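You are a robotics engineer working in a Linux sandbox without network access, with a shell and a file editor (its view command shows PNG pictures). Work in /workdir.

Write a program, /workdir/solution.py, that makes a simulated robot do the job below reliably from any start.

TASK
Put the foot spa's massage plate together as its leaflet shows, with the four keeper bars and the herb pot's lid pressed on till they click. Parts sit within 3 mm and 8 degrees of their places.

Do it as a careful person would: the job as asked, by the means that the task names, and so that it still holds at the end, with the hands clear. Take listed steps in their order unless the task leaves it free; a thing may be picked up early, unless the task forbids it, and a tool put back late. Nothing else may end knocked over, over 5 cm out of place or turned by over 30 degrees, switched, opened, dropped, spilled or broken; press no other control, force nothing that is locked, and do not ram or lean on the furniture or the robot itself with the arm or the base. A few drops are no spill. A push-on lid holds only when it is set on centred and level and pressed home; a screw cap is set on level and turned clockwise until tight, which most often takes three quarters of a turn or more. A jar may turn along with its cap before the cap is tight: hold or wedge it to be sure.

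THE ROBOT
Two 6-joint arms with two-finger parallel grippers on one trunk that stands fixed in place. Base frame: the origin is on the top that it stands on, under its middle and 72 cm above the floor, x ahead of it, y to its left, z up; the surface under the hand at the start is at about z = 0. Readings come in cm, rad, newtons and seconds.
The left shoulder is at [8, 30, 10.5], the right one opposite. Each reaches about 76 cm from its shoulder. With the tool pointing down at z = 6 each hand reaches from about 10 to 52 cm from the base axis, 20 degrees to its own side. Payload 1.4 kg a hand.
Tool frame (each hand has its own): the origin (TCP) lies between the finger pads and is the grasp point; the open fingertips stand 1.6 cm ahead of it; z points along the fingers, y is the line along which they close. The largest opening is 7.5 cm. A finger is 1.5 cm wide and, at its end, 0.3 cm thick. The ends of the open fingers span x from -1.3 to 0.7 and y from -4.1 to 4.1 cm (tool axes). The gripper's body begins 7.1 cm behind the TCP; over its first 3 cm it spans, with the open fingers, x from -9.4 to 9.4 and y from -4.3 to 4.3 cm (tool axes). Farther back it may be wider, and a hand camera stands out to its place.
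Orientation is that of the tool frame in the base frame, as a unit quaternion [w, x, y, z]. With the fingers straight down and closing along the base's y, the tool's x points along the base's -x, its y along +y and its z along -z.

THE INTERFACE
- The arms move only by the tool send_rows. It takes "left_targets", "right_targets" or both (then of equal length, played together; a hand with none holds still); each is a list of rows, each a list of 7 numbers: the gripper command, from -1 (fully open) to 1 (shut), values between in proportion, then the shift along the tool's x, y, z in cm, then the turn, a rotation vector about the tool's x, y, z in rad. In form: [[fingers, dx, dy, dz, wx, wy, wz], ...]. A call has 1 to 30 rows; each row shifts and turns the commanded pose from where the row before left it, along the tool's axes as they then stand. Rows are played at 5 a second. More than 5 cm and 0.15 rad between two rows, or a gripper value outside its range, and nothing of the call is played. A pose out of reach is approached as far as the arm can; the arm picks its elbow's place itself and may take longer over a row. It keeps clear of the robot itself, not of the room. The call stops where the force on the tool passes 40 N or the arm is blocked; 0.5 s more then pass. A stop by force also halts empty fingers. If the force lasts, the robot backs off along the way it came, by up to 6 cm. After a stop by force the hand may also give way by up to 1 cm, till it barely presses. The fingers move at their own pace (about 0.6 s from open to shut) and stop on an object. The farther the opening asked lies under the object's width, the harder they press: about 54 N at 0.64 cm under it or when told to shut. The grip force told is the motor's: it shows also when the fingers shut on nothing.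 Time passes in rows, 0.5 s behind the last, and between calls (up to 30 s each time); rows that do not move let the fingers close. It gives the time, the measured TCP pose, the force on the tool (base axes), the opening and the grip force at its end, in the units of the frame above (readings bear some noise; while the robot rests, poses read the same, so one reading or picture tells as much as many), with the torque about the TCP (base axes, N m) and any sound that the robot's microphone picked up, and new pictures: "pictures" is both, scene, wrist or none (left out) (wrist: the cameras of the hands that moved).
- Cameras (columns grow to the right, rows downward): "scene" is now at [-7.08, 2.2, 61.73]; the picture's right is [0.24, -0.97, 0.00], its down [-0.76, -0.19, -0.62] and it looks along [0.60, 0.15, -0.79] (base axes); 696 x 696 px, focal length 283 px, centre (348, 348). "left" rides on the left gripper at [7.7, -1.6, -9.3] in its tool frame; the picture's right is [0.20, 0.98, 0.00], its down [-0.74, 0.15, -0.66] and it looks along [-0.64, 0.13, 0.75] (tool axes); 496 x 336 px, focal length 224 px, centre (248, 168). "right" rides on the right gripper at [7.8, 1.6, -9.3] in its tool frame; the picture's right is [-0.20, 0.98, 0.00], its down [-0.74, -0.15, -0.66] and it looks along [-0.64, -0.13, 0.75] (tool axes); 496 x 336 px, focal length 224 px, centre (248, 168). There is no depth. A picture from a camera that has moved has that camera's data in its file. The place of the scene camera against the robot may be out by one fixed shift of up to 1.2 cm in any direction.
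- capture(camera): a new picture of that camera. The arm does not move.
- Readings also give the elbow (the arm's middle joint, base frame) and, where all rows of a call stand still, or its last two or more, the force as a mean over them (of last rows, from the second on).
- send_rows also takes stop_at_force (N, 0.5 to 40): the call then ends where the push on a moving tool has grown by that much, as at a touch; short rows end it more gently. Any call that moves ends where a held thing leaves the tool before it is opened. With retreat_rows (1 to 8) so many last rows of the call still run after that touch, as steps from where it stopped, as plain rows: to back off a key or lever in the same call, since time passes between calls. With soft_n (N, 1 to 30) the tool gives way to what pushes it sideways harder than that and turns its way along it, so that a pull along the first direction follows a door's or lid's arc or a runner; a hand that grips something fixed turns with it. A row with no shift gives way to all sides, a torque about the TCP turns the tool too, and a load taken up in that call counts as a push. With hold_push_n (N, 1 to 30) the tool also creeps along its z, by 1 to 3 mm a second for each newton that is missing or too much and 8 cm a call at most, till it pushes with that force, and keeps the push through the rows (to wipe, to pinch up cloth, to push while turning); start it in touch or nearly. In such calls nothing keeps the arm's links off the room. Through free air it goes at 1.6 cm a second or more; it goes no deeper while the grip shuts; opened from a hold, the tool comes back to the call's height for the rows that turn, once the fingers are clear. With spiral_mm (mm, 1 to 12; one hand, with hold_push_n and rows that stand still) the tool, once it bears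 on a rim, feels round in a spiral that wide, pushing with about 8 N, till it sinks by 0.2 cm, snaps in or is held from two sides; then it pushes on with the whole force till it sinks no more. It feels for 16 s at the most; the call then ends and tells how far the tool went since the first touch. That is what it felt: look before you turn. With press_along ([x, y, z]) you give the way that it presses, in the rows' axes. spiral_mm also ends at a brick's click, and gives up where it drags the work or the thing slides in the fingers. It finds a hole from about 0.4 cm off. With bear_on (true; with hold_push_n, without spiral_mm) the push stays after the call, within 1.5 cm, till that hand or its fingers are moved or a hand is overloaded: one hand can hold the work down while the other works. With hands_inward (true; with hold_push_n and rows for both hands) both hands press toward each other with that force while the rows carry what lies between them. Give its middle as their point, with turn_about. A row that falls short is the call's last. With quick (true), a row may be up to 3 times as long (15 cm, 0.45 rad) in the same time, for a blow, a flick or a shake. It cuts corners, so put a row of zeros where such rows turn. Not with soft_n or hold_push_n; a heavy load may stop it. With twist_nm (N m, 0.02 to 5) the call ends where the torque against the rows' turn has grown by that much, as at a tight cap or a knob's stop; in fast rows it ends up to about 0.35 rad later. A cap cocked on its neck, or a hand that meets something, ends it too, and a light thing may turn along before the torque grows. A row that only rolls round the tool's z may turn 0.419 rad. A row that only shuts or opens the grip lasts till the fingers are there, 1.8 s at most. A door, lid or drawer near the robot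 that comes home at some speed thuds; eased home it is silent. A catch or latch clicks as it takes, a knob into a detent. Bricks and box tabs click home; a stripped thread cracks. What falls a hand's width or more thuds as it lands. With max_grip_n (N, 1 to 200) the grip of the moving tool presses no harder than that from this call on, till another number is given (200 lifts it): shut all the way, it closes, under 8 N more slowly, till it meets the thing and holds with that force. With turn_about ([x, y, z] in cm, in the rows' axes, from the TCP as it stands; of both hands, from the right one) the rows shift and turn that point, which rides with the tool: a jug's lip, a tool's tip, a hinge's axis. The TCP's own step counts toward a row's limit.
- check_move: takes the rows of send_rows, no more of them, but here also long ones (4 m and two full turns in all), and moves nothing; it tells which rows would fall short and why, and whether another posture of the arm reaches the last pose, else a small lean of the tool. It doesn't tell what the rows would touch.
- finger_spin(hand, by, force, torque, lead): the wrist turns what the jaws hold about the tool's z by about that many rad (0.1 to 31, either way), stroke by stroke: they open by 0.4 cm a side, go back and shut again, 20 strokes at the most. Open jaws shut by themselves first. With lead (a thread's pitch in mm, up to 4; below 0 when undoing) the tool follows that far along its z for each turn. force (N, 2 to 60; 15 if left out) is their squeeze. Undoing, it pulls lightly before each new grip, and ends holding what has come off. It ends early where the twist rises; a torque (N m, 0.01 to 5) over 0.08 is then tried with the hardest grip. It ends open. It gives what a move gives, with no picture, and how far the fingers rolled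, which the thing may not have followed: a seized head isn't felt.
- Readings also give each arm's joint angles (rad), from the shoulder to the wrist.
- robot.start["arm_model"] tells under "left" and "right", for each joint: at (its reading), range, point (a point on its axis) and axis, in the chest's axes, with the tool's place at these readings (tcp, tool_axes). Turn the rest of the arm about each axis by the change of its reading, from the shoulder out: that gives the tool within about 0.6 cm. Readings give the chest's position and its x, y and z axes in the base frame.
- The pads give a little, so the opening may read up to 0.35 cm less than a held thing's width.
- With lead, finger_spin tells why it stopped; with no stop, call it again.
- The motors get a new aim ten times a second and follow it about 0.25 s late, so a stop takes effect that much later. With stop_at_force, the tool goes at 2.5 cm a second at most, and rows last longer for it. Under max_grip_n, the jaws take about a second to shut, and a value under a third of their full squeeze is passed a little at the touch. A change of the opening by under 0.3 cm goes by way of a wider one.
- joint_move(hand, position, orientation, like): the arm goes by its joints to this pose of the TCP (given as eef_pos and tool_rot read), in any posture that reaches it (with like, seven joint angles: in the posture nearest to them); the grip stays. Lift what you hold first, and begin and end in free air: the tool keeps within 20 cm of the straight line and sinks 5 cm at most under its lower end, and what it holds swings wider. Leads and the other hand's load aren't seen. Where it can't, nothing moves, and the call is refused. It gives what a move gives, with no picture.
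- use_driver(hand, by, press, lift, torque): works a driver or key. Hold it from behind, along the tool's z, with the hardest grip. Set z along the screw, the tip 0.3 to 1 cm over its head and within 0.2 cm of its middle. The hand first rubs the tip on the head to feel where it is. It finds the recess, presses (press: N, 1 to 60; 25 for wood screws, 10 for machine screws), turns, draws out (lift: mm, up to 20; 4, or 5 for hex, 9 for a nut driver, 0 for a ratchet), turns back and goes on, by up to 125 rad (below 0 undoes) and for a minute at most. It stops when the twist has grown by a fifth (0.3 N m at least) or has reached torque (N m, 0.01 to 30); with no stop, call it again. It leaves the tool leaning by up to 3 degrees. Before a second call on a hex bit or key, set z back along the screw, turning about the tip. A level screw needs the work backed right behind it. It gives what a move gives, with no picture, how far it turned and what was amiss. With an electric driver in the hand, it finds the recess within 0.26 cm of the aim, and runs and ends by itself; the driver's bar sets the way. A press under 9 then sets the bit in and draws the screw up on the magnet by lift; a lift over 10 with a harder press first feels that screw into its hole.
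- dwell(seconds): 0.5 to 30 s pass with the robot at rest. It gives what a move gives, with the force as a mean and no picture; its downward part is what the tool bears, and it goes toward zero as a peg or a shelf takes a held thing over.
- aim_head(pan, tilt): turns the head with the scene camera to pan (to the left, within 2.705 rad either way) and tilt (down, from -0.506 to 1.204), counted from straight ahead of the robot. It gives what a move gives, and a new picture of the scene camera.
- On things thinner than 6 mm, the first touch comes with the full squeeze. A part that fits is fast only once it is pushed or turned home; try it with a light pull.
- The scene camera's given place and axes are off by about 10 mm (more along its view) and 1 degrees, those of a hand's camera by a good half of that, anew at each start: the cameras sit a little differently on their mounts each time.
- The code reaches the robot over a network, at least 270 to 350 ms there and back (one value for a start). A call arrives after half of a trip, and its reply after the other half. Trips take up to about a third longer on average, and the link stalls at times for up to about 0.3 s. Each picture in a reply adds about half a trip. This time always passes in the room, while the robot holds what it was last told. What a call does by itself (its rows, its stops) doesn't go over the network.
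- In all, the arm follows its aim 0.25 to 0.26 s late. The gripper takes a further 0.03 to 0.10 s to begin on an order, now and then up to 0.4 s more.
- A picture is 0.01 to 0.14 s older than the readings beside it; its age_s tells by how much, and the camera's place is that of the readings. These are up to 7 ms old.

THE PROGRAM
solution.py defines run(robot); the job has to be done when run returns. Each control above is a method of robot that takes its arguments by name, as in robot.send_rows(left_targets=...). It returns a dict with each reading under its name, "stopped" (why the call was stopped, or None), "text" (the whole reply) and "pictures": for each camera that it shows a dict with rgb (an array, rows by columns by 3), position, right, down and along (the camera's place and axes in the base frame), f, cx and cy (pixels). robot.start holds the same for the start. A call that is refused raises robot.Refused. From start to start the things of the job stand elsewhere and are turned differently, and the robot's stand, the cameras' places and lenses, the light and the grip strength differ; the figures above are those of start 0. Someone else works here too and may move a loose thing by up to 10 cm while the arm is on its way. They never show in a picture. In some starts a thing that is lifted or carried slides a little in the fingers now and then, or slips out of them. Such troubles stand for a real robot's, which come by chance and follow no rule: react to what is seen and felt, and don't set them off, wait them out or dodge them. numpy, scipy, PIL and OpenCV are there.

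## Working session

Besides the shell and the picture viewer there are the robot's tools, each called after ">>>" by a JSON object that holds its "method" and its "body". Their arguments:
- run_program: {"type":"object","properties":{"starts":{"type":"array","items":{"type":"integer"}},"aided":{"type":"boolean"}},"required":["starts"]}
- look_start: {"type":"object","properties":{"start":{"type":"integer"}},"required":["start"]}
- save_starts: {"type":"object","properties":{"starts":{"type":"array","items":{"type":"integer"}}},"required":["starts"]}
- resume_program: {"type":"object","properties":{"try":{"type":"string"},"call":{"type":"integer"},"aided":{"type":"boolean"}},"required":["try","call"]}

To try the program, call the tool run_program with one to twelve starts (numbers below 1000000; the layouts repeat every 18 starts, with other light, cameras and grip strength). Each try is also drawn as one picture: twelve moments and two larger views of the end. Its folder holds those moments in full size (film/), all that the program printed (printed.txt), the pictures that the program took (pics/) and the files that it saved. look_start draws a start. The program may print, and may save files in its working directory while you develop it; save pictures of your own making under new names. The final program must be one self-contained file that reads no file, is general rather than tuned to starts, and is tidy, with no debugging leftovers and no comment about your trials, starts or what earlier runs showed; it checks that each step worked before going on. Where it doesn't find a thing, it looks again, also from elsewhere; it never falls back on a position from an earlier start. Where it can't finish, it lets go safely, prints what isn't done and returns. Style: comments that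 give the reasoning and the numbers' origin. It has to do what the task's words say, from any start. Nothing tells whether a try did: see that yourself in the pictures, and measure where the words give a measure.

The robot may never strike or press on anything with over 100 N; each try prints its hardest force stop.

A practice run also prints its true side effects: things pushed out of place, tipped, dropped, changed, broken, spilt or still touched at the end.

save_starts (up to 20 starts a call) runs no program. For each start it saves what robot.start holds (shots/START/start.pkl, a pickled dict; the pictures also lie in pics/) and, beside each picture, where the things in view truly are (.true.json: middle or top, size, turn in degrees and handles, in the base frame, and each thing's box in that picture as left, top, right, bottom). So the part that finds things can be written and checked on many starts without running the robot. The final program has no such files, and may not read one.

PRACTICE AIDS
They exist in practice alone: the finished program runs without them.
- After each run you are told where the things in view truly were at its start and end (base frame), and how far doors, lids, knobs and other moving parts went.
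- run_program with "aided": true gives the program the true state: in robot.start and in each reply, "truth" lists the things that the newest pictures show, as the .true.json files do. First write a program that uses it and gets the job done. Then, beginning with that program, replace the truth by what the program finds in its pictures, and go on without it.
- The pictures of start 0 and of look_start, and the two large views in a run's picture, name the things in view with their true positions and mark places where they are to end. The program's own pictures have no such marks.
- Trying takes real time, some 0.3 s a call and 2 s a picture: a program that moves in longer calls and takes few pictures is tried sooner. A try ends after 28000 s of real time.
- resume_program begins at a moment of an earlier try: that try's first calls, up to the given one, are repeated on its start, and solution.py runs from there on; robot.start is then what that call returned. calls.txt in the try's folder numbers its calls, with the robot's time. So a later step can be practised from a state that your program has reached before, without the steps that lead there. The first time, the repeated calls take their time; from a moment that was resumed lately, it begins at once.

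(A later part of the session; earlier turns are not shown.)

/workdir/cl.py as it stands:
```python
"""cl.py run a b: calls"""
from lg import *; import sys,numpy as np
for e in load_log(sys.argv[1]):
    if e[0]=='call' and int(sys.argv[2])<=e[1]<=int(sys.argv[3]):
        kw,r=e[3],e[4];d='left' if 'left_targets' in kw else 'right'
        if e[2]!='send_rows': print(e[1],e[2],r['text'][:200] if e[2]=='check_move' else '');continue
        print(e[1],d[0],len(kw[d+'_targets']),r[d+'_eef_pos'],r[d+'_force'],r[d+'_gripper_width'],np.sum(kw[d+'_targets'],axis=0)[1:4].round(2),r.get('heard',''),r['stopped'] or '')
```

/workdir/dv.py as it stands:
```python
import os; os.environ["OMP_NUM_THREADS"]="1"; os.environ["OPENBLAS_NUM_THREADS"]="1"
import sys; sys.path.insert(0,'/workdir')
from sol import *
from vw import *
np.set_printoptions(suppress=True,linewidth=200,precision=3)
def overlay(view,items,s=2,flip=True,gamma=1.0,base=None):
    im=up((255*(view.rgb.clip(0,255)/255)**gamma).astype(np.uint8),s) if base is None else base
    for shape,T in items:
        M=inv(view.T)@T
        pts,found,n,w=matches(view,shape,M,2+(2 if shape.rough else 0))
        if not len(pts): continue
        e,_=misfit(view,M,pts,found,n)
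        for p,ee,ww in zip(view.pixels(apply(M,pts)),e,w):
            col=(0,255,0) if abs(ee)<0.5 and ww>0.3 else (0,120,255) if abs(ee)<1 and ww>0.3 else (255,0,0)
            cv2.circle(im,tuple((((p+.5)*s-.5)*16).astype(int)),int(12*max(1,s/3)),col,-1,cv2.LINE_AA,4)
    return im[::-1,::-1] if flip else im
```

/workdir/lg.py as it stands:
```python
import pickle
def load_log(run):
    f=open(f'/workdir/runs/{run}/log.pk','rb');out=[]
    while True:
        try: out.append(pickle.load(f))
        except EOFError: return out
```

```bash
cd /workdir; cat src/b_fit.py; cat src/head.txt
```

```text
from a_geo import *
# --------------------------------------------------------------------------------------
# Model fitting: a thing's pose from the edges and dark spots that it shows in a picture.
# --------------------------------------------------------------------------------------


def edge_rows(points, along, bright):
    return np.hstack(np.broadcast_arrays(points, along, bright))


def arc_rows(middle, radius, bright, count, arc):
    a = arc[0] + (np.arange(count) + 0.5) / count * (arc[1] - arc[0])
    out = np.c_[np.cos(a), np.sin(a), 0 * a]
    return edge_rows(middle + radius * out, np.cross(EZ, out), -bright * out)


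class Shape:
    """What a thing shows (edges, outlines of round parts, dark spots) and what it hides."""

    def __init__(self, rough=0.0, filter_=None):
        self.edges = np.zeros((0, 9))    # point, direction, way to the brighter side
        self.folds = np.zeros((0, 15))   # the same, and the normals of the two faces that meet there
        self.spots = np.zeros((0, 4))    # middle, radius
        self.cones, self.caps, self.solids = [], [], []
        self.rough = rough               # by how many cm the true outline may stray from this one
        self.filter = filter_            # weights of red, green and blue that show the thing best

    def add(self, other, T):
        """Takes in another shape, one without round sides, that stands at the pose T."""
        def placed(rows):
            vectors = rows.reshape(len(rows), -1, 3) @ T[:3, :3].T
            vectors[:, 0] += T[:3, 3]
            return vectors.reshape(rows.shape)
        self.edges = np.vstack([self.edges, placed(other.edges)])
        self.folds = np.vstack([self.folds, placed(other.folds)])
        self.spots = np.vstack([self.spots, np.c_[placed(other.spots[:, :3]), other.spots[:, 3]]])
        self.solids += [planes @ inv(T) for planes in other.solids]

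    def line(self, a, b, bright=(0, 0, 0), count=None):
        a, b = np.array(a, float), np.array(b, float)
        count = count or max(2, round(norm(b - a) / 0.35))
        points = a + np.outer((np.arange(count) + 0.5) / count, b - a)
        self.edges = np.vstack([self.edges, edge_rows(points, unit(b - a), bright)])

    def fold(self, a, b, first, second, bright, count):
        """An edge between two faces of one colour: it counts only where it is outline."""
        points = np.linspace(a, b, count)
        rows = edge_rows(points, unit(points[-1] - points[0]), bright * (first + second))
        self.folds = np.vstack([self.folds, np.hstack([rows, np.tile(np.r_[first, second], (count, 1))])])

    def circle(self, middle, radius, bright=0, count=40, arc=(0, 2 * np.pi)):
        """A level circle; bright is 1 where its inside is the brighter side, -1 for its outside."""
        self.edges = np.vstack([self.edges, arc_rows(middle, radius, bright, count, arc)])

    def cone(self, middle, low, high, bright=0, count=4):
        """The two outlines of an upright cone's side, between two (height, radius) pairs."""
        self.cones.append((np.array(middle, float), low, high, bright, count))

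    def solid(self, corners):
        self.solids.append(np.unique(ConvexHull(corners).equations.round(5), axis=0))

    def box(self, xs, ys, zs):
        self.solid(list(itertools.product(xs, ys, zs)))

    def drum(self, middle, *levels):
        """An upright round solid through (height, radius) pairs."""
        a = np.arange(20) * np.pi / 10
        self.solid([(middle[0] + r * np.cos(t), middle[1] + r * np.sin(t), z)
                    for z, r in levels for t in a])

    def edges_from(self, eye):
        """All edge samples, with the outlines of round parts as they are seen from that point."""
        facing = (self.folds[:, 9:].reshape(-1, 2, 3) * (eye - self.folds[:, None, :3])).sum(axis=2) > 0
        parts = [self.edges, self.folds[facing[:, 0] != facing[:, 1], :9]]
        for middle, (z0, r0), (z1, r1), bright, count in self.cones:
            e, slope = eye - np.r_[middle, z0], (r1 - r0) / (z1 - z0)
            swing = np.arccos(np.clip((r0 + slope * e[2]) / (norm(e[:2]) + 1e-9), -1, 1))
            t = (np.arange(count) + 0.5) / count
            for a in np.arctan2(e[1], e[0]) + np.array([-swing, swing]):
                out = np.array([np.cos(a), np.sin(a), 0])
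                points = np.r_[middle, 0] + np.outer(r0 + t * (r1 - r0), out) + np.outer(z0 + t * (z1 - z0), EZ)
                parts.append(edge_rows(points, unit(EZ + slope * out), -bright * out))
        for z, near, far, bright in self.caps:       # a drum's end: only half of its circle is outline
            facing = (eye[2] - z) * z > 0
            a = np.arctan2(eye[1], eye[0]) + np.pi * facing
            parts.append(arc_rows((0, 0, z), near if facing else far, bright, 24, (a - 1.4, a + 1.4)))
        return np.vstack(parts)

    def hides(self, eye, points, grow):
        """Which points lie behind the solids, grown by that much (all in the shape's frame)."""
        if not self.solids or not len(points):
            return np.zeros(len(points), bool)
        planes = np.vstack(self.solids)
        first = np.cumsum([0] + [len(s) for s in self.solids[:-1]])
        rate = (points - eye) @ planes[:, :3].T
        rate[np.abs(rate) < 1e-9] = 1e-9
        t = (grow - planes[:, 3] - planes[:, :3] @ eye) / rate
        enter = np.maximum.reduceat(np.where(rate < 0, t, 0), first, axis=1)
        leave = np.minimum.reduceat(np.where(rate > 0, t, 1), first, axis=1)
        return (enter < leave).any(axis=1)


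class View:
    """One picture, the camera's pose, and the things that may stand in front of others."""

    def __init__(self, picture, T=None, screens=()):
        self.rgb = cv2.GaussianBlur(picture["rgb"].astype(np.float32), (0, 0), 0.6)
        self.cache = {}
        self.f = picture["f"]
        self.centre = np.array([picture["cx"], picture["cy"]]) - 0.5
        axes = np.array([picture["right"], picture["down"], picture["along"]]).T
        self.told = pose(picture["position"], Rotation.from_matrix(axes).as_matrix())
        self.T = self.told if T is None else T
        self.screens = list(screens)     # (shape, pose in the camera's frame, margin)

    def image(self, shape):
        """The picture through the shape's filter."""
        if shape.filter is None:
            return self.rgb
        if shape.filter not in self.cache:
            self.cache[shape.filter] = np.maximum(self.rgb @ np.float32(shape.filter), 0)[..., None].repeat(3, axis=2)
        return self.cache[shape.filter]

    def pixels(self, points):
        """Pixels of points given in the camera's frame."""
        return self.f * points[..., :2] / np.maximum(points[..., 2:], 0.1) + self.centre

    def inside(self, points, border=3):
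        uv = self.pixels(points)
        size = np.array(self.rgb.shape[1::-1]) - 1
        return (points[:, 2] > 2) & (uv > border).all(axis=1) & (uv < size - border).all(axis=1)

    def shows(self, shape, M, points):
        """Which of a shape's points can be seen; M is its pose in the camera's frame."""
        seen = self.inside(apply(M, points))
        for other, N, grow in [(shape, M, -0.03)] + self.screens:
            to_other = inv(N)
            seen[seen] = ~other.hides(to_other[:3, 3], apply(to_other @ M, points[seen]), grow)
        return seen

    def outline(self, shape, M):
        """The visible edge samples: rows, pixels, normals in the picture and whether those
        point to the brighter side (1) or that isn't known (0)."""
        rows = shape.edges_from(inv(M)[:3, 3])
        rows = rows[self.shows(shape, M, rows[:, :3])]
        uv = self.pixels(apply(M, rows[:, :3]))
        along = self.pixels(apply(M, rows[:, :3] + 0.01 * rows[:, 3:6])) - uv
        normal = unit(along)[:, ::-1] * [1, -1]
        across = self.pixels(apply(M, rows[:, :3] + 0.01 * rows[:, 6:9])) - uv
        side = np.sign((across * normal).sum(axis=1))
        normal[side < 0] *= -1
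        return rows, uv, normal, np.abs(side)


def sample(image, uv):
    """The picture's values between its pixels."""
    flat = uv.reshape(len(uv), -1, 2).astype(np.float32)
    values = cv2.remap(image, flat, None, cv2.INTER_CUBIC, borderMode=cv2.BORDER_REPLICATE)
    return values.reshape(uv.shape[:-1] + image.shape[2:])


def find_edges(image, uv, normal, signed, reach):
    """Across each sample, the offset in pixels of the likeliest colour step, and its strength."""
    steps = np.arange(-reach - 1, reach + 1.01, 0.5)
    along = normal[:, ::-1] * [1, -1]
    grid = (uv[:, None, None] + steps[None, :, None, None] * normal[:, None, None]
            + np.array([-1, 0, 1])[None, None, :, None] * along[:, None, None])
    profile = sample(image, grid).mean(axis=2)
    slope = profile[:, 2:] - profile[:, :-2]
    size = norm(slope, axis=2) / np.sqrt(3)
    size[(signed[:, None] > 0) & (slope.sum(axis=2) < 0)] = 0
    left, mid, right = size[:, :-2], size[:, 1:-1], size[:, 2:]
    where = steps[2:-2] + 0.25 * (left - right) / np.minimum(left - 2 * mid + right, -1e-6)
    # Contrast counts relative to the brightness, so that edges in shadow weigh as much.
    strength = mid / (20 + profile.mean(axis=2)[:, 2:-2])
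    liking = np.where((mid >= left) & (mid > right), np.sqrt(strength), 0)
    best = (liking * np.exp(-0.5 * (np.clip(where, -99, 99) / (0.6 * reach)) ** 2)).argmax(axis=1)
    each = np.arange(len(uv))
    return where[each, best], liking[each, best] ** 2


def find_spots(image, uv, radius, reach):
    """The middle of the dark spot nearest to each pixel, and how much darker than its rim it is."""
    found, depth = uv.copy(), np.zeros(len(uv))
    for i, (at, r) in enumerate(zip(uv, radius)):
        half = int(reach + 2 * r + 4)
        patch = cv2.getRectSubPix(image, (2 * half + 1, 2 * half + 1), tuple(at.round()))
        log = np.log(patch.mean(axis=2) + 10)
        dark = cv2.GaussianBlur(log, (0, 0), 1.1 * r + 0.6) - cv2.GaussianBlur(log, (0, 0), 0.55 * r + 0.2)
        y, x = np.mgrid[-half:half + 1, -half:half + 1]
        peaks = (dark == cv2.dilate(dark, np.ones((3, 3)))) & (np.hypot(x, y) <= reach + 0.8)
        liking = np.where(peaks, dark * np.exp(-0.5 * (x * x + y * y) / (reach + 1) ** 2), 0)
        v, u = np.unravel_index(liking.argmax(), liking.shape)
        if liking[v, u] > 0:
            near = np.hypot(x - x[v, u], y - y[v, u]) <= 1.2 * r + 1
            mass = np.maximum(dark - 0.4 * dark[v, u], 0) * near
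            found[i] = at.round() + [(mass * x).sum() / mass.sum(), (mass * y).sum() / mass.sum()]
            depth[i] = dark[v, u]
    return found, depth


def matches(view, shape, M, reach):
    """Pairs of model and picture: (model points, pixels, normals, weights)."""
    rows, uv, normal, signed = view.outline(shape, M)
    out = [(np.zeros((0, 3)), np.zeros((0, 2)), np.zeros((0, 2)), np.zeros(0))]
    if len(rows):
        offset, strength = find_edges(view.image(shape), uv, normal, signed, reach)
        # Below 1 % of contrast a step is grain; from 5 % on it is a sure edge.
        weight = np.clip((strength - 0.01) / 0.04, 0, 1)
        out.append((rows[:, :3], uv + np.where(weight > 0, offset, 0)[:, None] * normal, normal, weight))
    spots = shape.spots
    if len(spots):
        rim = spots[:, None, :3] + spots[:, None, 3:] * np.array([EX, -EX, EY, -EY])
        spots = spots[view.shows(shape, M, rim.reshape(-1, 3)).reshape(-1, 4).all(axis=1)]
    if len(spots):
        points = apply(M, spots[:, :3])
        found, depth = find_spots(view.rgb, view.pixels(points), 0.85 * view.f * spots[:, 3] / points[:, 2], reach)
        # A spot's middle averages over its whole rim: it is worth about four edge samples.
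        weight = 4 * np.clip((depth - 0.03) / 0.05, 0, 1)
        for normal in np.eye(2):
            out.append((spots[:, :3], found, np.tile(normal, (len(spots), 1)), weight))
    return [np.concatenate(column) for column in zip(*out)]


def misfit(view, M, points, found, normal):
    """Distances in pixels, and their rates for a twist of M in the camera's axes."""
    X = apply(M, points)
    error = ((view.pixels(X) - found) * normal).sum(axis=1)
    rate = np.c_[normal, -(normal * X[:, :2]).sum(axis=1) / X[:, 2]] * (view.f / X[:, 2:])
    return error, np.c_[rate, np.cross(X - M[:3, 3], rate)]


def spread(shift, turn, axes=np.eye(3)):
    """The information matrix of a pose that is known to so many cm and degrees along these axes."""
    sigma = np.r_[np.ones(3) * shift, np.ones(3) * turn * DEG]
    B = np.kron(np.eye(2), axes)
    return B @ np.diag(sigma ** -2.0) @ B.T


class Fit:
    """A fitted pose T, the share of its visible samples that the picture bears out, and their number."""

    def __init__(self, T, share, count, information):
        self.T, self.share, self.count, self.information = T, share, count, information
        self.merit = share * count ** 0.25       # of two equally clean fits, the one that explains more is the likelier
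        self.is_sure = share > 0.8 and count > 40


def refine(view, shape, T, expected, information, reaches=(6, 4, 3, 2, 2)):
    """Moves the pose T till the shape lies on the picture's edges, held by what is expected."""
    to_camera = inv(view.T)
    B = np.kron(np.eye(2), to_camera[:3, :3])
    share, count, H = 0, 0, information
    stray = view.f * shape.rough / norm(T[:3, 3] - view.T[:3, 3])
    for reach in reaches:
        points, found, normal, weight = matches(view, shape, to_camera @ T, reach + round(stray))
        if len(points) < 8:
            return Fit(T, 0, 0, information)
        for _ in range(3):
            error, rate = misfit(view, to_camera @ T, points, found, normal)
            rate = rate @ B
            w = weight / (1 + (error / (0.3 * reach + stray)) ** 2) ** 2 / (1 + stray)
            H = rate.T @ (w[:, None] * rate) + information
            pull = information @ twist_between(T, expected) - rate.T @ (w * error)
            T = nudged(T, np.linalg.solve(H, pull))
        count = len(points)
        share = np.mean(np.minimum(weight, 1) * (np.abs(error) < 1 + 0.5 * stray))
    return Fit(T, share, count, H)


def edge_maps(view, shape):
    """Edge strength for 16 directions of brightening, softened so that a near miss still scores."""
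    key = ("edges", shape.filter)
    if key not in view.cache:
        log = np.log(view.image(shape) + 20)
        gx, gy = (cv2.Sobel(log, cv2.CV_32F, *d) / 8 for d in ((1, 0), (0, 1)))
        maps, channels = np.zeros((16,) + log.shape[:2], np.float32), np.ones((1, 3))
        for k in range(8):
            cos, sin = np.float32([np.cos(k * np.pi / 8), np.sin(k * np.pi / 8)])
            across, along = gx * cos + gy * sin, gy * cos - gx * sin
            clean = np.clip(np.sqrt(cv2.transform(across ** 2, channels))
                            - 1.5 * np.sqrt(cv2.transform(along ** 2, channels)), 0, 0.08)
            rising = cv2.transform(across, channels) > 0
            for j, part in ((k, clean * rising), (k + 8, clean * ~rising)):
                maps[j] = cv2.GaussianBlur(cv2.dilate(part, np.ones((2, 2))), (0, 0), 1.2)
        maps[:, [0, -1]] = maps[:, :, [0, -1]] = 0     # this border stands for all that lies beyond it
        view.cache[key] = maps
    return view.cache[key]


def slide(view, shape, T, radius, keep=2):
    """The best (score, pose) pairs for the shape when it is slid across the picture."""
    M = inv(view.T) @ T
    rows, uv, normal, signed = view.outline(shape, M)
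    if len(rows) < 8:
        return []
    maps = edge_maps(view, shape)
    bins = np.round(np.arctan2(normal[:, 1], normal[:, 0]) * 8 / np.pi).astype(int)
    score = np.zeros((2 * radius + 1,) * 2, np.float32)
    for b, sure, at in zip(bins, signed, uv.round()):
        for j in (b,) if sure else (b, b + 8):
            score += cv2.getRectSubPix(maps[j % 16], score.shape, tuple(at))
    peaks = np.argwhere(score == cv2.dilate(score, np.ones((7, 7))))
    middle = uv.mean(axis=0) - view.centre
    out = []
    for v, u in peaks[np.argsort(-score[tuple(peaks.T)])[:keep]]:
        turn = turn_between(np.r_[middle, view.f], np.r_[middle + [u - radius, v - radius], view.f])
        out.append((score[v, u] / len(rows), view.T @ pose(R=turn) @ M))
    return out


def locate(view, shape, expected, information, guesses, radius, tries=5):
    """Slides each guess over the picture, refines the most promising ones and gives the best fit."""
    starts = sorted((s for T in guesses for s in slide(view, shape, T, radius)), key=lambda s: -s[0])
    fits = [refine(view, shape, T, expected, information) for _, T in starts[:tries]]
    return max(fits, key=lambda fit: fit.merit, default=Fit(expected, 0, 0, information))
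"""Puts the foot spa's massage plate together in the order of its leaflet.

The scene camera finds the plate and the loose parts by colour.  The arms' readings are off by more
than the parts' clearances, so each hand's camera fits a model of the plate to its pictures, which
tells where the hand truly is, and a model of the part, which tells how that lies in the fingers.
Each part is lined up over its seat and lowered, or pressed till it clicks, and then looked at.
After a slip, a miss or a stop, the table is surveyed again and the step is repeated.
"""
```

```bash
cd /workdir; ls runs | tail -10; cat nt.sh; bash nt.sh 014_start9 120 300 | cut -c1-170 | grep -v "settled in" | head -120
```

```text
013_start3
013_start6
014_start0
014_start10
014_start11
014_start12
014_start14
014_start7
014_start8
014_start9
# nt.sh run from to : notes between two call numbers
awk -v a=$2 -v b=$3 '{if (match($0,/^ *\[?[0-9]+ /)) {s=substr($0,RSTART,RLENGTH); gsub(/[^0-9]/,"",s); n=s+0} if(n>=a && n<=b) print substr($0,1,170)}' /workdir/runs/$1/notes.txt
  123 lower [45.3 -18.1 3.2] tilt 5 pitch 0 side 2 roll -65 (-0.4 -0.1 26.9 | 0.1 0.3 -0.3)
   lowered in 2 (0.8 1.7 -1.5 | 0.2 -0.4 -0.1) [2.5, -0.2, 6.9] True
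   129 fix r 0.84/647 (0.1 -0.2 -0.5 | -0.0 -0.2 -0.1)
   129 check 0.88/81 (0.3 0.8 -0.6 | 1.1 -0.0 1.1) True
   132 fix r 0.87/274 (-0.0 -0.8 -0.1 | -0.1 0.2 -0.0)
   132 sight teal roller 1.00/83 (-1.6 1.6 1.4 | -0.5 -0.1 -14.3)[45.4 -32.6 2.5]
133 t333 TAKE teal roller right [45.4 -32.6 2.5] tilt 6 pitch 2 side 1 roll -87 gap 1.2 
   sunk in 0 (-0.3 0.9 -0.4 | 0.2 0.2 -0.2)
   width 2.89
    [139 t352.5] stopped: stopped in row 19 (right hand): the held thing left the tool; the commanded pose is now the measured one
139 t352 >> trouble: the teal roller slipped out of the fingers
139 t352 RECOVER
  143 spot teal[45.5 12.6 2.4] teal[45.3 -27.1 2.4] pot[19.4 -27.4 2.3] lid[17.1 -13.7 0.8] bar[29.3 -32.6 1.5] bar[26.3 2.5 1.5] bar[24.6 -33.8 1.5] bar[15.4 1.3 0.5] pu
   146 fix l 0.86/359 (-1.5 -0.6 0.0 | -0.2 0.0 -0.0)
   146 sight teal roller 1.00/83 (1.1 -1.7 0.6 | 0.2 0.0 -1.0)[45.6 12.4 2.5]
147 t377 TAKE teal roller left [45.6 12.4 2.5] tilt 6 pitch 6 side -2 roll 65 gap 1.2 
   sunk in 0 (0.6 -0.3 -0.3 | 0.1 -0.1 -0.5)
   width 2.87
   155 fix l 0.89/368 (-0.5 -0.4 -0.9 | -0.1 0.1 -0.2)
   155 hand 0.97/78 (-0.1 0.1 -0.1 | -0.0 0.7 -0.5)
   158 fix l 0.90/336 (-0.2 -0.6 0.3 | -0.0 -0.1 0.1)
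   158 hand 0.91/78 (0.0 0.1 -0.0 | -0.0 0.0 -0.1)
  158 lower [50.4 -2.1 3.2] tilt 23 pitch 19 side -14 roll 53 (-0.3 -0.3 25.8 | 0.0 -0.0 0.2)
   lowered in 2 (1.0 0.7 -1.2 | 0.3 -0.4 0.1) [1.6, -3.7, 5.1] True
   164 fix l 0.85/520 (1.1 1.3 0.4 | -0.0 -0.2 0.2)
   164 check 0.97/75 (1.8 0.3 -0.9 | 0.4 -0.0 -1.2) True
   169 fix r 0.82/211 (-0.0 1.0 -0.3 | 0.1 0.0 -0.0)
   169 sight teal roller 0.91/101 (-2.0 -0.2 -2.6 | -0.0 -0.0 1.8)[45.1 -27.1 2.1]
170 t436 TAKE teal roller right [45.1 -27.1 2.1] tilt 7 pitch 3 side 0 roll 4 gap 1.2 
   sunk in 0 (0.1 0.0 2.0 | -0.2 0.4 0.4)
174 t452 >> trouble: the fingers missed the teal roller
174 t452 RECOVER
  178 spot teal[45.5 -27.4 2.4] pot[19.4 -27.4 2.3] lid[17.1 -13.7 0.8] bar[29.3 -32.6 1.5] bar[26.3 2.5 1.5] bar[24.6 -33.8 1.5] bar[15.4 1.3 0.5] pumice[15.0 -20.5 1.7]
   181 fix r 0.86/189 (0.3 0.7 0.3 | 0.1 -0.1 0.1)
   181 sight teal roller 0.99/94 (-4.2 0.1 -2.2 | 0.0 0.0 -1.6)[45.1 -27.4 2.2]
182 t476 TAKE teal roller right [45.1 -27.4 2.2] tilt 9 pitch 2 side 7 roll 8 gap 1.2 
   sunk in 2 (-2.4 0.9 7.2 | -0.5 -0.5 -0.1)
187 t488 >> trouble: the fingers met something beside the teal roller
187 t488 RECOVER
  191 spot teal[45.5 -27.4 2.4] pot[19.4 -27.4 2.3] lid[17.1 -13.7 0.8] bar[29.3 -32.6 1.5] bar[26.3 2.5 1.5] bar[24.6 -33.8 1.5] bar[15.4 1.3 0.5] pumice[15.0 -20.5 1.7]
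   194 fix r 0.85/193 (-0.1 0.7 -0.4 | 0.1 0.0 0.0)
   194 sight teal roller 0.99/94 (-4.2 0.0 -2.0 | 0.0 -0.0 -1.7)[45.1 -27.4 2.2]
195 t513 TAKE teal roller right [45.1 -27.4 2.2] tilt 9 pitch 2 side 7 roll 9 gap 1.2 
   sunk in 0 (0.2 0.1 1.3 | -0.2 -0.0 0.2)
198 t526 >> trouble: the fingers missed the teal roller
198 t526 RECOVER
  202 spot teal[45.5 -27.4 2.4] pot[19.4 -27.4 2.3] lid[17.1 -13.7 0.8] bar[29.3 -32.6 1.5] bar[26.3 2.5 1.5] bar[24.6 -33.6 1.5] bar[15.4 1.3 0.5] pumice[15.0 -20.5 1.7]
   205 fix r 0.82/190 (-0.2 0.7 0.0 | 0.2 -0.0 0.1)
   205 sight teal roller 0.94/94 (-4.1 -0.4 -2.4 | 0.0 0.1 -2.0)[45.1 -27.4 2.2]
206 t550 TAKE teal roller right [45.1 -27.4 2.2] tilt 9 pitch 2 side 7 roll 9 gap 1.2 
   sunk in 0 (0.6 0.5 1.2 | 0.1 0.1 -0.1)
210 t566 >> trouble: the fingers missed the teal roller
210 t566 RECOVER
  214 spot teal[45.3 -27.4 2.4] pot[19.4 -27.4 2.3] lid[17.1 -13.7 0.8] bar[29.3 -32.6 1.5] bar[26.3 2.5 1.5] bar[24.6 -33.8 1.5] bar[15.4 1.3 0.5] pumice[15.0 -20.5 1.7]
   217 fix r 0.83/199 (-0.4 -0.2 0.1 | 0.1 -0.0 0.0)
   217 sight teal roller 0.93/96 (-2.5 -0.3 -1.5 | 0.0 0.4 -0.6)[45.0 -27.4 2.2]
218 t590 TAKE teal roller right [45.0 -27.4 2.2] tilt 28 pitch 24 side 3 roll 6 gap 1.2 
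   sunk in 0 (0.5 -0.3 -0.3 | 0.2 -0.0 -0.2)
223 t608 >> trouble: the fingers missed the teal roller
223 t608 RECOVER
  227 spot pot[19.4 -27.4 2.3] lid[17.1 -13.7 0.8] bar[29.3 -32.6 1.5] bar[26.3 2.5 1.5] bar[24.6 -33.6 1.5] bar[15.4 1.3 0.5] pumice[15.0 -20.5 1.7] | missing teal rolle
227 t618 SEARCH
   230 fix l 0.00/0 NO
  230 spot | missing teal roller
   234 fix r 0.00/0 NO
  234 spot | missing teal roller
   238 fix l 0.00/0 NO
  238 spot | missing teal roller
   242 fix r 0.00/0 NO
  242 spot | missing teal roller
   245 fix r 0.84/179 (-1.6 0.5 -0.2 | 0.0 0.2 0.3)
  245 spot | missing teal roller
   249 fix l 0.82/81 (0.2 0.7 -0.1 | 0.1 0.1 0.2)
  249 spot | missing teal roller
   252 fix l 0.87/64 NO
  252 spot | missing teal roller
   257 fix r 0.00/0 NO
  257 spot | missing teal roller
   261 fix l 0.00/0 NO
  261 spot | missing teal roller
   265 fix r 0.87/100 (-0.6 0.0 -0.3 | -0.0 0.1 0.0)
  265 spot | missing teal roller
265 t724 >> trouble: no teal roller was found
265 t724 RECOVER
  269 spot teal[45.3 -27.4 2.4] pot[19.4 -27.4 2.3] lid[17.1 -13.7 0.8] bar[29.3 -32.6 1.5] bar[26.3 2.5 1.5] bar[24.6 -33.6 1.5] bar[15.4 1.3 0.5] pumice[15.0 -20.5 1.7]
   272 fix r 0.84/152 (0.2 0.4 -0.6 | 0.0 -0.1 0.1)
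   272 sight teal roller 0.97/95 (-2.3 -1.0 -2.5 | 0.0 -0.1 -1.7)[45.1 -27.5 2.1]
273 t749 TAKE teal roller right [45.1 -27.5 2.1] tilt 6 pitch -3 side -6 roll 4 gap 1.2 
   sunk in 1 (0.3 1.1 -0.3 | 0.2 -0.2 0.1)
279 t769 >> trouble: the fingers missed the teal roller
279 t769 RECOVER
  283 spot teal[45.3 -27.4 2.4] pot[19.4 -27.4 2.3] lid[17.1 -13.7 0.8] bar[29.3 -32.6 1.5] bar[26.3 2.5 1.5] bar[24.6 -33.8 1.5] bar[15.4 1.3 0.5] pumice[15.0 -20.5 1.7]
   286 fix r 0.82/153 (-0.1 0.2 -0.0 | -0.0 -0.0 0.1)
   286 sight teal roller 0.97/94 (-2.9 -0.9 -2.3 | 0.0 0.0 -1.6)[45.0 -27.5 2.2]
287 t793 TAKE teal roller right [45.0 -27.5 2.2] tilt 14 pitch 1 side 13 roll 10 gap 1.2 
   sunk in 2 (-0.9 1.9 5.4 | -0.2 -0.4 -0.4)
293 t808 >> trouble: the fingers met something beside the teal roller
294 t813 >> not done: 1 x teal roller, 4 x keeper bar, 1 x herb pot, 1 x pumice disc, 1 x herb pot lid
cpu 112.07964387 t 813.0
```

```bash
cd /workdir; ls runs/014_start9/pics | sed -n 1,200p | grep png | tr '\n' ' ' | cut -c1-1500; cat crop.py; cat vf.py; python3 cl.py 014_start9 170 187 | cut -c1-200
```

```text
000_left.png 000_right.png 000_scene.png 003_scene.png 004_scene.png 009_right.png 012_right.png 015_right.png 019_right.png 028_right.png 032_right.png 042_right.png 050_left.png 053_left.png 056_left.png 061_left.png 072_left.png 076_left.png 085_left.png 088_left.png 098_left.png 103_left.png 112_left.png 114_left.png 117_left.png 120_left.png 129_left.png 135_right.png 146_right.png 150_right.png 161_right.png 165_right.png 177_scene.png 180_left.png 190_left.png 194_left.png 200_left.png 206_right.png 216_scene.png 219_right.png 230_scene.png 233_right.png 242_scene.png 245_right.png 255_scene.png 258_right.png 269_scene.png 272_left.png 276_right.png 280_left.png 285_right.png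 288_right.png 292_left.png 296_left.png 301_right.png 305_left.png 309_right.png 314_scene.png 317_right.png 329_scene.png 332_right.png 
"""crop.py name cols scale hw hh run:n[r] ... : crops about the logged fit"""
from vf import *
cols,s,hw,hh=int(sys.argv[2]),float(sys.argv[3]),int(sys.argv[4]),int(sys.argv[5]);ims=[];C={}
for a in sys.argv[6:]:
    run,n=a.split(':');raw=n.endswith('r');n=int(n.rstrip('r'))
    if run not in C: C.clear();C[run]=views(load_log(run))
    calls,fits=C[run];f=[f for f in fits[n] if f[2]!='fix'][-1];v=mkview(calls,f)
    u,w=v.pixels(apply(inv(v.T),f[6][:3,3]));u=495-u;w=335-w
    im=overlay(v,[] if raw else [(SH[f[4]],f[6])],s,gamma=.7);im=cv2.copyMakeBorder(im,600,600,600,600,0)
    x,y=int(s*(u-hw))+600,int(s*(w-hh))+600;ims.append(im[y:y+int(2*s*hh),x:x+int(2*s*hw)].copy())
mont(ims,cols,sys.argv[1],[a.split(':')[1] for a in sys.argv[6:]])
"""overlay of logged fits: vf.py run name cols scale n[:what] ..."""
from dv import *; from lg import *; import tr
SH={k.name:k.shape for k in tr.KINDS.values()};SH['plate']=PLATE
def views(L):
    calls={e[1]:e for e in L if e[0]=='call'};fits={}
    for e in L:
        if e[0]=='fit': fits.setdefault(e[1],[]).append(e)
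    return calls,fits
def mkview(calls,f):
    _,n,what,side,name,VT,T,exp,mount,width,share=f[:11];r=calls[n][4]
    if side=='scene': return View(r['pictures']['scene'],VT)
    return View(r['pictures'][side],VT,[(hand_shape(round(width,1)),inv(mount),.15)])
if __name__=='__main__':
    calls,fits=views(load_log(sys.argv[1]));ims=[];s=float(sys.argv[4])
    for a in sys.argv[5:]:
        n=int(a.rstrip('r'));fs=[f for f in fits.get(n,[]) if f[2]!='fix'] or fits.get(n)
        if not fs: p=list(calls[n][4]['pictures'].values())[0]['rgb'];ims.append(up(p[::-1,::-1],s));continue
        f=fs[-1];v=mkview(calls,f);ims.append(overlay(v,[] if a.endswith('r') else [(SH[f[4]],f[6])],s,gamma=.8,flip=f[3]!='scene'))
    mont(ims,int(sys.argv[3]),sys.argv[2],sys.argv[5:])
170 check_move every row is in reach
171 r 7 [44.45, -26.54, 6.21] [1.4, 1.7, 1.0] 4.19 [ 0.26 -0.54  1.36]  
172 r 6 [44.6, -26.4, 6.1] [0.2, 0.2, 1.5] 4.19 [-0.12  0.26  0.15]  
173 r 12 [44.75, -26.26, 3.27] [1.4, -0.9, 3.4] 4.19 [0.05 0.12 3.09]  
174 r 4 [44.76, -26.56, 3.2] [2.6, 0.8, 5.9] 3.52 [ 0.  0. -0.]  
175 r 4 [44.79, -26.34, 3.04] [-4.6, -1.0, -1.0] 4.11 [ 0.  0. -0.]  
176 r 9 [45.16, -26.3, 7.19] [-0.3, 0.5, -1.5] 4.11 [-0.35 -0.07 -4.53]  
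177 r 22 [17.79, -52.91, 14.32] [0.3, -0.3, -0.8] 4.11 [ 11.52 -39.65  -6.98]  
178 capture 
179 check_move every row is in reach
180 r 22 [44.93, -26.07, 7.66] [2.6, 0.7, 0.7] 7.5 [-9.39 40.96  4.57]  
181 r 1 [44.98, -26.03, 7.64] [1.5, 0.3, 0.7] 7.5 [0. 0. 0.]  
182 check_move every row is in reach
183 r 7 [44.61, -26.32, 5.88] [4.4, 0.8, 1.1] 4.13 [0.49 0.02 1.51]  
184 r 7 [44.6, -26.12, 6.12] [2.4, 0.3, 0.3] 4.13 [ 0.01  0.19 -0.2 ]  
185 r 12 [44.6, -26.35, 3.99] [1.6, 3.3, 18.1] 4.12 [0.03 0.07 3.12]  
186 r 3 [44.59, -26.3, 3.94] [-1.3, 4.0, 20.4] 4.12 [0.02 0.03 0.3 ]  
187 r 3 [44.51, -26.33, 3.78] [-0.5, 4.0, 24.0] 4.12 [0.02 0.04 0.35]  
```

```bash
cd /workdir; cat src/c_shapes.py src/f_room.py
```

```text
from b_fit import *
# --------------------------------------------------------------------------------------
# The things' shapes, measured in close-up pictures.  The plate's frame has its origin on the
# mat under its middle, x toward its far edge and z up.
# --------------------------------------------------------------------------------------

MAT = 0.9                            # the work board's thickness
SLAB, WALL, SLOT, PEG = 0.6, 3.0, 2.02, 3.8   # heights of floor, walls, slot floors and peg tips
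WALLS, LANES, SLOTS, PEGS = (-11.5, -4.5, 4.5, 11.5), (-8, 8), (-5, 0, 5), (-2.5, 2.5)
POST, RING, POST_TOP, RING_TOP = (-4, 0), (4, 0), 1.77, 1.28


def plate_shape():
    s = Shape()
    for y in WALLS:
        s.box((-7.5, 7.5), (y - 0.5, y + 0.5), (0, SLOT))
        for a, b in ((-7.5, -5.62), (-4.38, -0.62), (0.62, 4.38), (5.62, 7.5)):
            # The slots are 0.84 wide and open out by 0.2 a side at the top.
            s.solid([(x, y + side, z) for side in (-0.5, 0.5) for z, more in ((WALL, 0), (WALL - 0.2, 0.2), (SLAB, 0.2))
                     for x in (max(a - more, -7.5), min(b + more, 7.5))])
            for k in (-1, 1):
                s.line((a, y + k / 2, WALL), (b, y + k / 2, WALL), -k * EY)
        for k in (-1, 1):
            s.line((-7.5, y + k / 2, SLAB), (7.5, y + k / 2, SLAB), k * EY, 30)
            s.line((7.5 * k, y - 0.5, WALL), (7.5 * k, y + 0.5, WALL), -k * EX)
            s.line((7.5 * k, y - 0.5, SLAB), (7.5 * k, y + 0.5, SLAB), k * EX)
            for x in (-7.5, 7.5):
                s.line((x, y + k / 2, SLAB + 0.1), (x, y + k / 2, WALL - 0.1), count=5)
            for x in SLOTS:
                s.line((x - 0.32, y + k / 2, SLOT), (x + 0.32, y + k / 2, SLOT))
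                for side in (-0.42, 0.42):
                    s.line((x + side, y + k / 2, SLOT + 0.1), (x + side, y + k / 2, WALL - 0.3))
        for x in PEGS:
            s.cone((x, y), (WALL + 0.1, 0.25), (WALL + 0.45, 0.25), count=2)
    for k in (-1, 1):
        s.line((8.5 * k, -11.5, SLAB), (8.5 * k, 11.5, SLAB), -k * EX, 50)
        s.line((-7, 13 * k, SLAB), (7, 13 * k, SLAB), -k * EY, 30)
        for j in (-1, 1):            # cleats hide the middle of the lower rim
            s.line((8.5 * k, 6.5 * j, 0.15), (8.5 * k, 11.5 * j, 0.15), -k * EX)
            s.line((3.5 * j, 13 * k, 0.15), (7 * j, 13 * k, 0.15), -k * EY)
    corners = [(7, 11.5), (-7, 11.5), (-7, -11.5), (7, -11.5)]
    for i, corner in enumerate(corners):
        for z in (0.15, SLAB):
            s.circle((*corner, z), 1.5, 1, 6, (i * np.pi / 2, (i + 1) * np.pi / 2))
    s.solid([(x + 1.5 * np.cos(a), y + 1.5 * np.sin(a), z) for x, y in corners
             for a in np.arange(12) * np.pi / 6 for z in (0, SLAB)])
    for radius, side in ((2.3, 1), (1.945, -1)):
        s.circle((*RING, RING_TOP), radius, side, 32)
        s.circle((*RING, SLAB), radius, -side, 32)
    for a in np.arange(8) * np.pi / 4:
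        s.solid([(RING[0] + r * np.cos(a + b), r * np.sin(a + b), z)
                 for r in (2.1, 2.3) for b in (0, np.pi / 4) for z in (0, RING_TOP)])
    s.cone(POST, (SLAB + 0.1, 0.585), (POST_TOP - 0.25, 0.585), count=3)
    s.circle((*POST, SLAB), 0.585, -1, 12)
    s.circle((*POST, POST_TOP), 0.485, 1, 12)
    s.drum(POST, (0, 0.585), (POST_TOP - 0.2, 0.585), (POST_TOP, 0.485))
    s.spots = np.array([(x, y + d, SLAB, 0.25) for x in PEGS for y in LANES for d in (-1.8, 0, 1.8)])
    return s


def board_shape():
    """The mat on the work board and the plate's outline: what can be made out from afar."""
    s = Shape(filter_=(2.5, -1.9, 0))            # darkens the green mat, not wood and white
    for x, k in ((-23.1, -1), (9.55, 1)):
        s.line((x, -27, 0), (x, 27, 0), k * EX, 70)
        s.line((-22, 28.37 * k, 0), (8.5, 28.37 * k, 0), k * EY, 45)
        s.line((-7, 13 * k, 0.3), (7, 13 * k, 0.3), -k * EY, 20)
    s.line((-8.5, -11.5, 0.2), (-8.5, 11.5, 0.2), EX, 30)
    s.box((-7.5, 7.5), (-12, 12), (1, WALL))
    return s


BOARD = board_shape()


# A finger's outline in the tool's frame as (x, distance from its gripping face, z).
FINGER_BACK = [(0.47, 0.32, 1.64), (0.49, 0.8, -1.11), (0.47, 2.39, -4.84)]
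FINGER_FLARE = [(0.48, -0.02, 1.46), (-0.64, 0.05, 1.64), (-1.93, 0.06, 0.24), (-5.41, 0.31, -3.57)]


@functools.lru_cache(maxsize=8)
def hand_shape(opening):
    s = Shape()
    for side in (-1, 1):
        def placed(points):
            return (np.array(points, float) + EY * opening / 2) * [1, side, 1]
        for chain in (placed(FINGER_BACK), placed(FINGER_FLARE)):
            for a, b in zip(chain, chain[1:]):
                s.line(a, b)
        waist = [(0.49, 0, -1.11), FINGER_BACK[1], (-3.2, 0.1, -1.11), (-3.2, 0.4, -1.11)]
        s.solid(placed(waist + FINGER_FLARE[:3] + [FINGER_BACK[0], (-0.64, 0.3, 1.64), (0.48, 0, 1.64)]))
        s.solid(placed(waist + [FINGER_BACK[2], FINGER_FLARE[3]]
                       + [(x, y, -7) for x in (0.5, -8) for y in (0.3, 2.45)]))
    s.box((-9, 0.5), (-4.5, 4.5), (-14, -5.9))
    return s


PLATE = plate_shape()


# Each loose part has its origin in its middle.  Round parts have their axis along z; a bar is
# long along x.
def roller_shape(side, near, far, rough, filter_):
    """A roller seen through a filter that turns its colour black and leaves its steel pins bright."""
    s = Shape(rough, filter_)
    s.cone((0, 0), (-2.4, side), (2.4, side), -1, 16)
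    for k in (-1, 1):
        s.caps.append((2.85 * k, near, far, -1))
        s.cone((0, 0), *sorted([(2.9 * k, 0.29), (3.7 * k, 0.29)]), 1, 6)
        s.circle((0, 0, 2.85 * k), 0.29, 1, 20)
    s.drum((0, 0), (-2.85, near), (2.85, near))
    s.drum((0, 0), (-3.9, 0.29), (3.9, 0.29))
    return s


def bar_shape(side, bottom, top, end, rims):
    """A bar is glossy: its sides mirror what is near, and its top may outshine the ground."""
    s = Shape()
    for k in (-1, 1):
        s.line((-7.1, side * k, top), (7.1, side * k, top), count=28)
        s.fold((-7, side * k, bottom), (7, side * k, bottom), -EZ, k * EY, 0, 14)
        for z, face in ((bottom, -EZ), (top, EZ)):
            s.fold((end * k, -0.28, z), (end * k, 0.28, z), face, k * EX, 1, 9)
    s.solid([(a * x, b * y, z) for a, b in itertools.product((-1, 1), (-1, 1))
             for x, y in ((end, 0.3), (7.2, side)) for z in (bottom, top)])
    for x in rims:
        s.spots = np.vstack([s.spots, (x, 0, top + 0.03, 0.28)])
        s.circle((x, 0, top), 0.28, count=18)
    return s


BAR_ON_SIDE = bar_shape(0.54, -0.55, 0.65, 7.36, ())        # its corners are rounded the other way


def pot_shape():
    s = Shape()
    s.circle((0, 0, 1.33), 1.884)
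    s.circle((0, 0, 1.25), 1.48)
    s.circle((0, 0, 0.4), 1.41, count=24)        # the herbs' level
    s.circle((0, 0, -1.37), 1.87)
    s.cone((0, 0), (-1.1, 1.86), (1.2, 1.86), count=8)
    s.drum((0, 0), (-1.42, 1.87), (0.4, 1.87))
    for a in np.arange(12) * np.pi / 6:
        s.solid([(r * np.cos(a + b), r * np.sin(a + b), z)
                 for r in (1.6, 1.88) for b in (0, np.pi / 6) for z in (0, 1.31)])
    return s


def pumice_shape():
    """The dark foot is smooth and round; the stone on it is uneven, so little of it is used."""
    s = Shape()
    s.circle((0, 0, -1.7), 2.09, count=60)
    s.circle((0, 0, -0.29), 1.99, count=60)
    s.cone((0, 0), (-1.6, 2.09), (-0.4, 2.09), count=6)
    s.cone((0, 0), (0, 1.99), (1, 1.99), count=4)
    s.caps.append((1.45, 1.8, 1.8, 0))
    s.drum((0, 0), (-1.7, 2.09), (-0.4, 2.09))
    s.drum((0, 0), (-0.29, 1.9), (1.1, 1.9), (1.62, 1.55))
    return s


def lid_shape():
    s = Shape()
    levels = (-0.29, 1.99), (0.56, 1.99), (0.77, 1.81)
    for z, radius in levels:
        s.circle((0, 0, z), radius)
    s.cone((0, 0), (-0.1, 1.99), (0.55, 1.99), count=3)
    s.drum((0, 0), *levels)
    s.spots = np.array([(r * np.cos(a), r * np.sin(a), 0.78, 0.14)
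                        for r, count in ((0.6, 6), (1.3, 12)) for a in np.arange(count) * 2 * np.pi / count])
    return s


def cradle_shape():
    """The cheeks that carry the loose rollers beside the plate."""
    s = Shape()
    for x, y, k in itertools.product((-6, 0, 6), (-22.5, 22.5), (-1, 1)):
        ys = (y + 3.15 * k, y + 3.75 * k)
        s.box((x - 1.3, x + 1.3), ys, (0, 1.4))
        s.box((x - 1.3, x - 0.62), ys, (0, 1.9))
        s.box((x + 0.62, x + 1.3), ys, (0, 1.9))
    return s


CRADLES = cradle_shape()
from e_body import *
# --------------------------------------------------------------------------------------
# Room: what the hand must keep clear of.  A block is (pose, (a, b, r, h)): an upright prism of
# half height h on a rectangle of half sides a and b that is rounded out by r.
# --------------------------------------------------------------------------------------

TIPS = (0, 0, 1.64)                  # the point between the fingertips, in the tool's frame
BOARD_X, BOARD_Y = (-23.8, 10.2), (-29, 29)       # the work board, in the plate's frame


def box_block(xs, ys, zs):
    middle, half = np.mean([xs, ys, zs], axis=1), np.ptp([xs, ys, zs], axis=1) / 2
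    return pose(middle), (half[0], half[1], 0, half[2])


def drum_block(middle, radius, top):
    return pose((*middle, top / 2)), (0, 0, radius, top / 2)


def moved(T, blocks):
    return [(T @ B, size) for B, size in blocks]


GROUND = [box_block((-99, 99), (-99, 99), (-9, -MAT)), box_block(BOARD_X, BOARD_Y, (-9, 0)),
          box_block((-8.5, 8.5), (-13, 13), (-9, SLAB))]
FIXTURES = (
    [box_block((-7.5, 7.5), (y - 0.5, y + 0.5), (0, WALL)) for y in WALLS]
    + [drum_block((x, y), 0.25, PEG) for x in PEGS for y in WALLS]
    + [drum_block(RING, 2.3, RING_TOP), drum_block(POST, 0.6, POST_TOP)]
    + [box_block((-7.3, 7.3), (y - 0.3, y + 0.3), (0, 1.9)) for y in (-25.95, -19.05, 19.05, 25.95)])
# The leaflet, an A3 card, stands 1.5 cm behind the board and leans back by 30 degrees on a flat foot.
LEAFLET = (moved(pose((11.7, 0, -MAT), rot(EY * 30 * DEG)), [box_block((0, 1), (-21, 21), (0, 30))])
           + [box_block((11.7, 32), (-21, 21), (-9, -0.5))])
# What a hand passes over on its way: a loose part may lie anywhere, and laundry beside the board.
CLUTTER = ([box_block((-99, 99), (-99, 99), (-9, 4.2))]
           + [box_block((-26, 30), (31 * k, 70 * k), (-9, 9.6)) for k in (-1, 1)])
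# The feet of the camera's column and of the arms, and what stands on them, in the base frame.
FEET = [drum_block((0, 0), 6, 3)] + [box_block((2, 10), (y - 10, y + 10), (0, 0.9)) for y in (-30, 30)]
ROBOT = FEET + [drum_block((0, 0), 4.5, 60)] + [drum_block((6, y), 5.5, 13) for y in (-30, 30)]
# The robot's own guard against meeting itself is coarser than that.  These blocks, balls on the
# hand and a tube round the upper arm match what check_move refuses to within about 1 cm.
GUARDED = ([drum_block((-2, 0), 1, 60), drum_block((0, 0), 3.6, 5.2)]
           + [b for y in (-30, 30) for b in (drum_block((6, y), 3.5, 14), box_block((4.2, 7.8), (y - 9, y + 9), (0, 5)))])
GUARD = np.array([(x, y * k, z, r) for k in (-1, 1) for x, y, z, r in
                  ((0, 2.5, 0.3, 2.7), (-3, 1.2, -7, 7.5), (8.3, 1.6, -12.8, 2.9), (-7.3, 4.6, -17.6, 3.2))])
UPPER_ARM = 2.9


def clearance(poses, balls, blocks):
    """For each pose, how near balls (x, y, z, radius) that ride with it come to the blocks."""
    points = (balls[:, :3] @ poses[:, :3, :3].transpose(0, 2, 1) + poses[:, None, :3, 3]).astype(np.float32)
    low, high = points.min(axis=(0, 1)) - 3, points.max(axis=(0, 1)) + 3
    least = np.full(len(poses), 3.0)     # beyond 3 cm, all is equally clear
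    for T, (a, b, r, h) in blocks:
        extent = np.abs(T[:3, :3]) @ [a + r, b + r, h]
        if (T[:3, 3] + extent > low).all() and (T[:3, 3] - extent < high).all():
            x, y, z = np.moveaxis(np.abs((points - np.float32(T[:3, 3])) @ np.float32(T[:3, :3])), -1, 0)
            least = np.minimum(least, (beyond(beyond(x - a, y - b) - r, z - h) - balls[:, 3]).min(axis=1))
    return least


def beyond(u, v):
    """The signed distance from the quadrant u < 0, v < 0."""
    return np.hypot(np.maximum(u, 0), np.maximum(v, 0)) + np.minimum(np.maximum(u, v), 0)


def off_board(x, y):
    """How far outside the board a place in the plate's frame lies; negative on the board."""
    return beyond(np.abs(x - np.mean(BOARD_X)) - np.ptp(BOARD_X) / 2, np.abs(y) - BOARD_Y[1])


@functools.lru_cache(maxsize=8)
def hand_balls(opening):
    """The hand as balls; those far from the fingertips are larger, as their places are less sure."""
    balls = []
    for z in (1.64, 1.2, 0.7, 0.2, -0.4, -1.1, -2, -3, -4, -5, -6):
        flare = np.interp(-z, (-1.64, -0.24, 3.6, 6), (-0.64, -1.93, -5.4, -8))
        thick = np.interp(-z, (-1.64, 1.1, 4.8), (0.32, 0.8, 2.4))
        for t, side in itertools.product(np.linspace(0, 1, 4), (-1, 1)):
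            y = opening / 2 + thick * (1 - 0.4 * t)
            balls.append((0.55 + t * (flare - 0.55), side * y, z, 0.06 * (1.64 - z)))
        balls += [(x, side * opening / 2, z, 0) for x in (0.55, flare) for side in (-1, 1) if z > 1]
    balls += [(x, y, z, 1.7) for x in (-8, -4.3, -0.5) for y in (-3.5, 0, 3.5) for z in (-7.2, -10, -13)]
    balls += [(7.8, y, -10.2, 2.5) for y in (-1.6, 1.6)] + [(4, 0, -11, 2.3), (-4.4, 0, -17, 5)]
    return np.array(balls)


# --------------------------------------------------------------------------------------
# The kinds of part, the ways to grip them, and the leaflet's steps.
# --------------------------------------------------------------------------------------


class Kind:
    """A kind of part.

    size: its block.  width: what the fingers read on it.  entry: how far above its seat it can
    first meet the plate.  spins: the turns that leave it the same.  grips: lists of tool poses in
    its frame, the deepest and so the safest first.
    """

    def __init__(self, name, shape, size, width, entry, spins, grips, rest=np.eye(3), clicks=False):
        self.name, self.shape, self.size, self.width, self.entry = name, shape, size, width, entry
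        self.spins, self.grips, self.rest, self.clicks = np.array(spins), np.concatenate(grips), rest, clicks
        self.shallowness = np.repeat(np.arange(len(grips)), len(grips[0]))
        a, b, r, h = size
        self.round, self.lies = r > 0, rest[2, 2] < 0.5
        self.height = r if self.lies else h      # of its middle over the ground
        rim = ([(r * np.cos(t), r * np.sin(t)) for t in np.arange(16) * np.pi / 8] if self.round
               else [(x, y) for x in np.linspace(-a, a, 31) for y in (-b, b)])
        self.balls = np.array([(x, y, z, 0) for x, y in rim for z in (-h, h)])

    def like(self, T, other):
        """The pose T, turned within the kind's symmetry to lie nearest to the other pose."""
        if not self.round:
            return max(T @ self.spins, key=lambda S: S[:3, 0] @ other[:3, 0])
        axis = T[:3, 2] * (np.sign(T[:3, 2] @ other[:3, 2]) if self.lies else 1)
        return pose(T[:3, 3], turn_between(other[:3, 2], axis) @ other[:3, :3])


def grips_at(points, pinch=TIPS, R=DOWN):
    """Tool poses that put its point `pinch` on each point, pitched about the closing line."""
    return [pose(p, R @ rot(EY * pitch * DEG)) @ pose(-np.array(pinch))
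            for p in points for pitch in np.arange(-49, 50, 7)]


def spins_about_z(count):
    return list(turns(2, np.arange(count) * 2 * np.pi / count))


def roller(colour, *outline):
    spins = [flip @ spin for flip in turns(0, np.array([0, np.pi])) for spin in spins_about_z(60)]
    return Kind(colour + " roller", roller_shape(*outline), (0, 0, 1.5, 2.85), 2.95, 2.2, spins,
                [grips_at([(0, 0, 0)], (-0.4, 0, z), rot(EY * np.pi / 2)) for z in (0.65, 1.05)], rot(EX * np.pi / 2))


BROWN = roller("brown", 1.44, 1.5, 1.5, 0.04, (-1.4, 0, 2.5))
ORANGE = roller("orange", 1.42, 1.19, 1.2, 0.1, (-1.1, 0, 2.5))
TEAL = roller("teal", 1.48, 1.31, 1.33, 0.12, (2.5, -1.4, 0))
BAR = Kind("keeper bar", bar_shape(0.6, -0.58, 0.47, 7.49, PEGS), (7.5, 0.6, 0, 0.55), 1.13, 0.8, spins_about_z(2),
           [grips_at([(x, 0, z) for x in (-6, -2.5, 0, 2.5, 6)]) for z in (-0.3, -0.1, 0.1)], clicks=True)
POT = Kind("herb pot", pot_shape(), (0, 0, 1.9, 1.4), 3.7, 0.7, spins_about_z(24),
           [grips_at([(0, 0, z)]) for z in (-0.3, 0)])
PUMICE = Kind("pumice disc", pumice_shape(), (0, 0, 2.1, 1.7), 4.0, 1.2, spins_about_z(36),
              [grips_at([(0, 0, z)]) for z in (-1.2, -0.9, 0.1)])
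LID = Kind("herb pot lid", lid_shape(), (0, 0, 2.0, 0.8), 3.86, 0.55, spins_about_z(24),
           [grips_at([(0, 0, z)]) for z in (-0.5, -0.25)], clicks=True)

# The leaflet's steps 2 to 7, in order: each kind, and where its parts' middles go in the plate's frame.
STEPS = {BROWN: [(SLOTS[0], y, SLOT + 0.3) for y in LANES],
         ORANGE: [(SLOTS[1], y, SLOT + 0.3) for y in LANES],
         TEAL: [(SLOTS[2], y, SLOT + 0.3) for y in LANES],
         BAR: [(0, y, WALL + 0.55) for y in WALLS],
         POT: [(*RING, SLAB + 1.4)],
         PUMICE: [(*POST, SLAB + 1.7)],
         LID: [(*RING, SLAB + 2.8 + 0.3)]}
```

```bash
cd /workdir; python3 vf.py 014_start9 a 2 1.4 169 169r 181 286; grep -n "truly" -A14 runs/014_start9/*.txt | grep -i "teal" | cut -c1-250 | head
```

```text
(no output)
```

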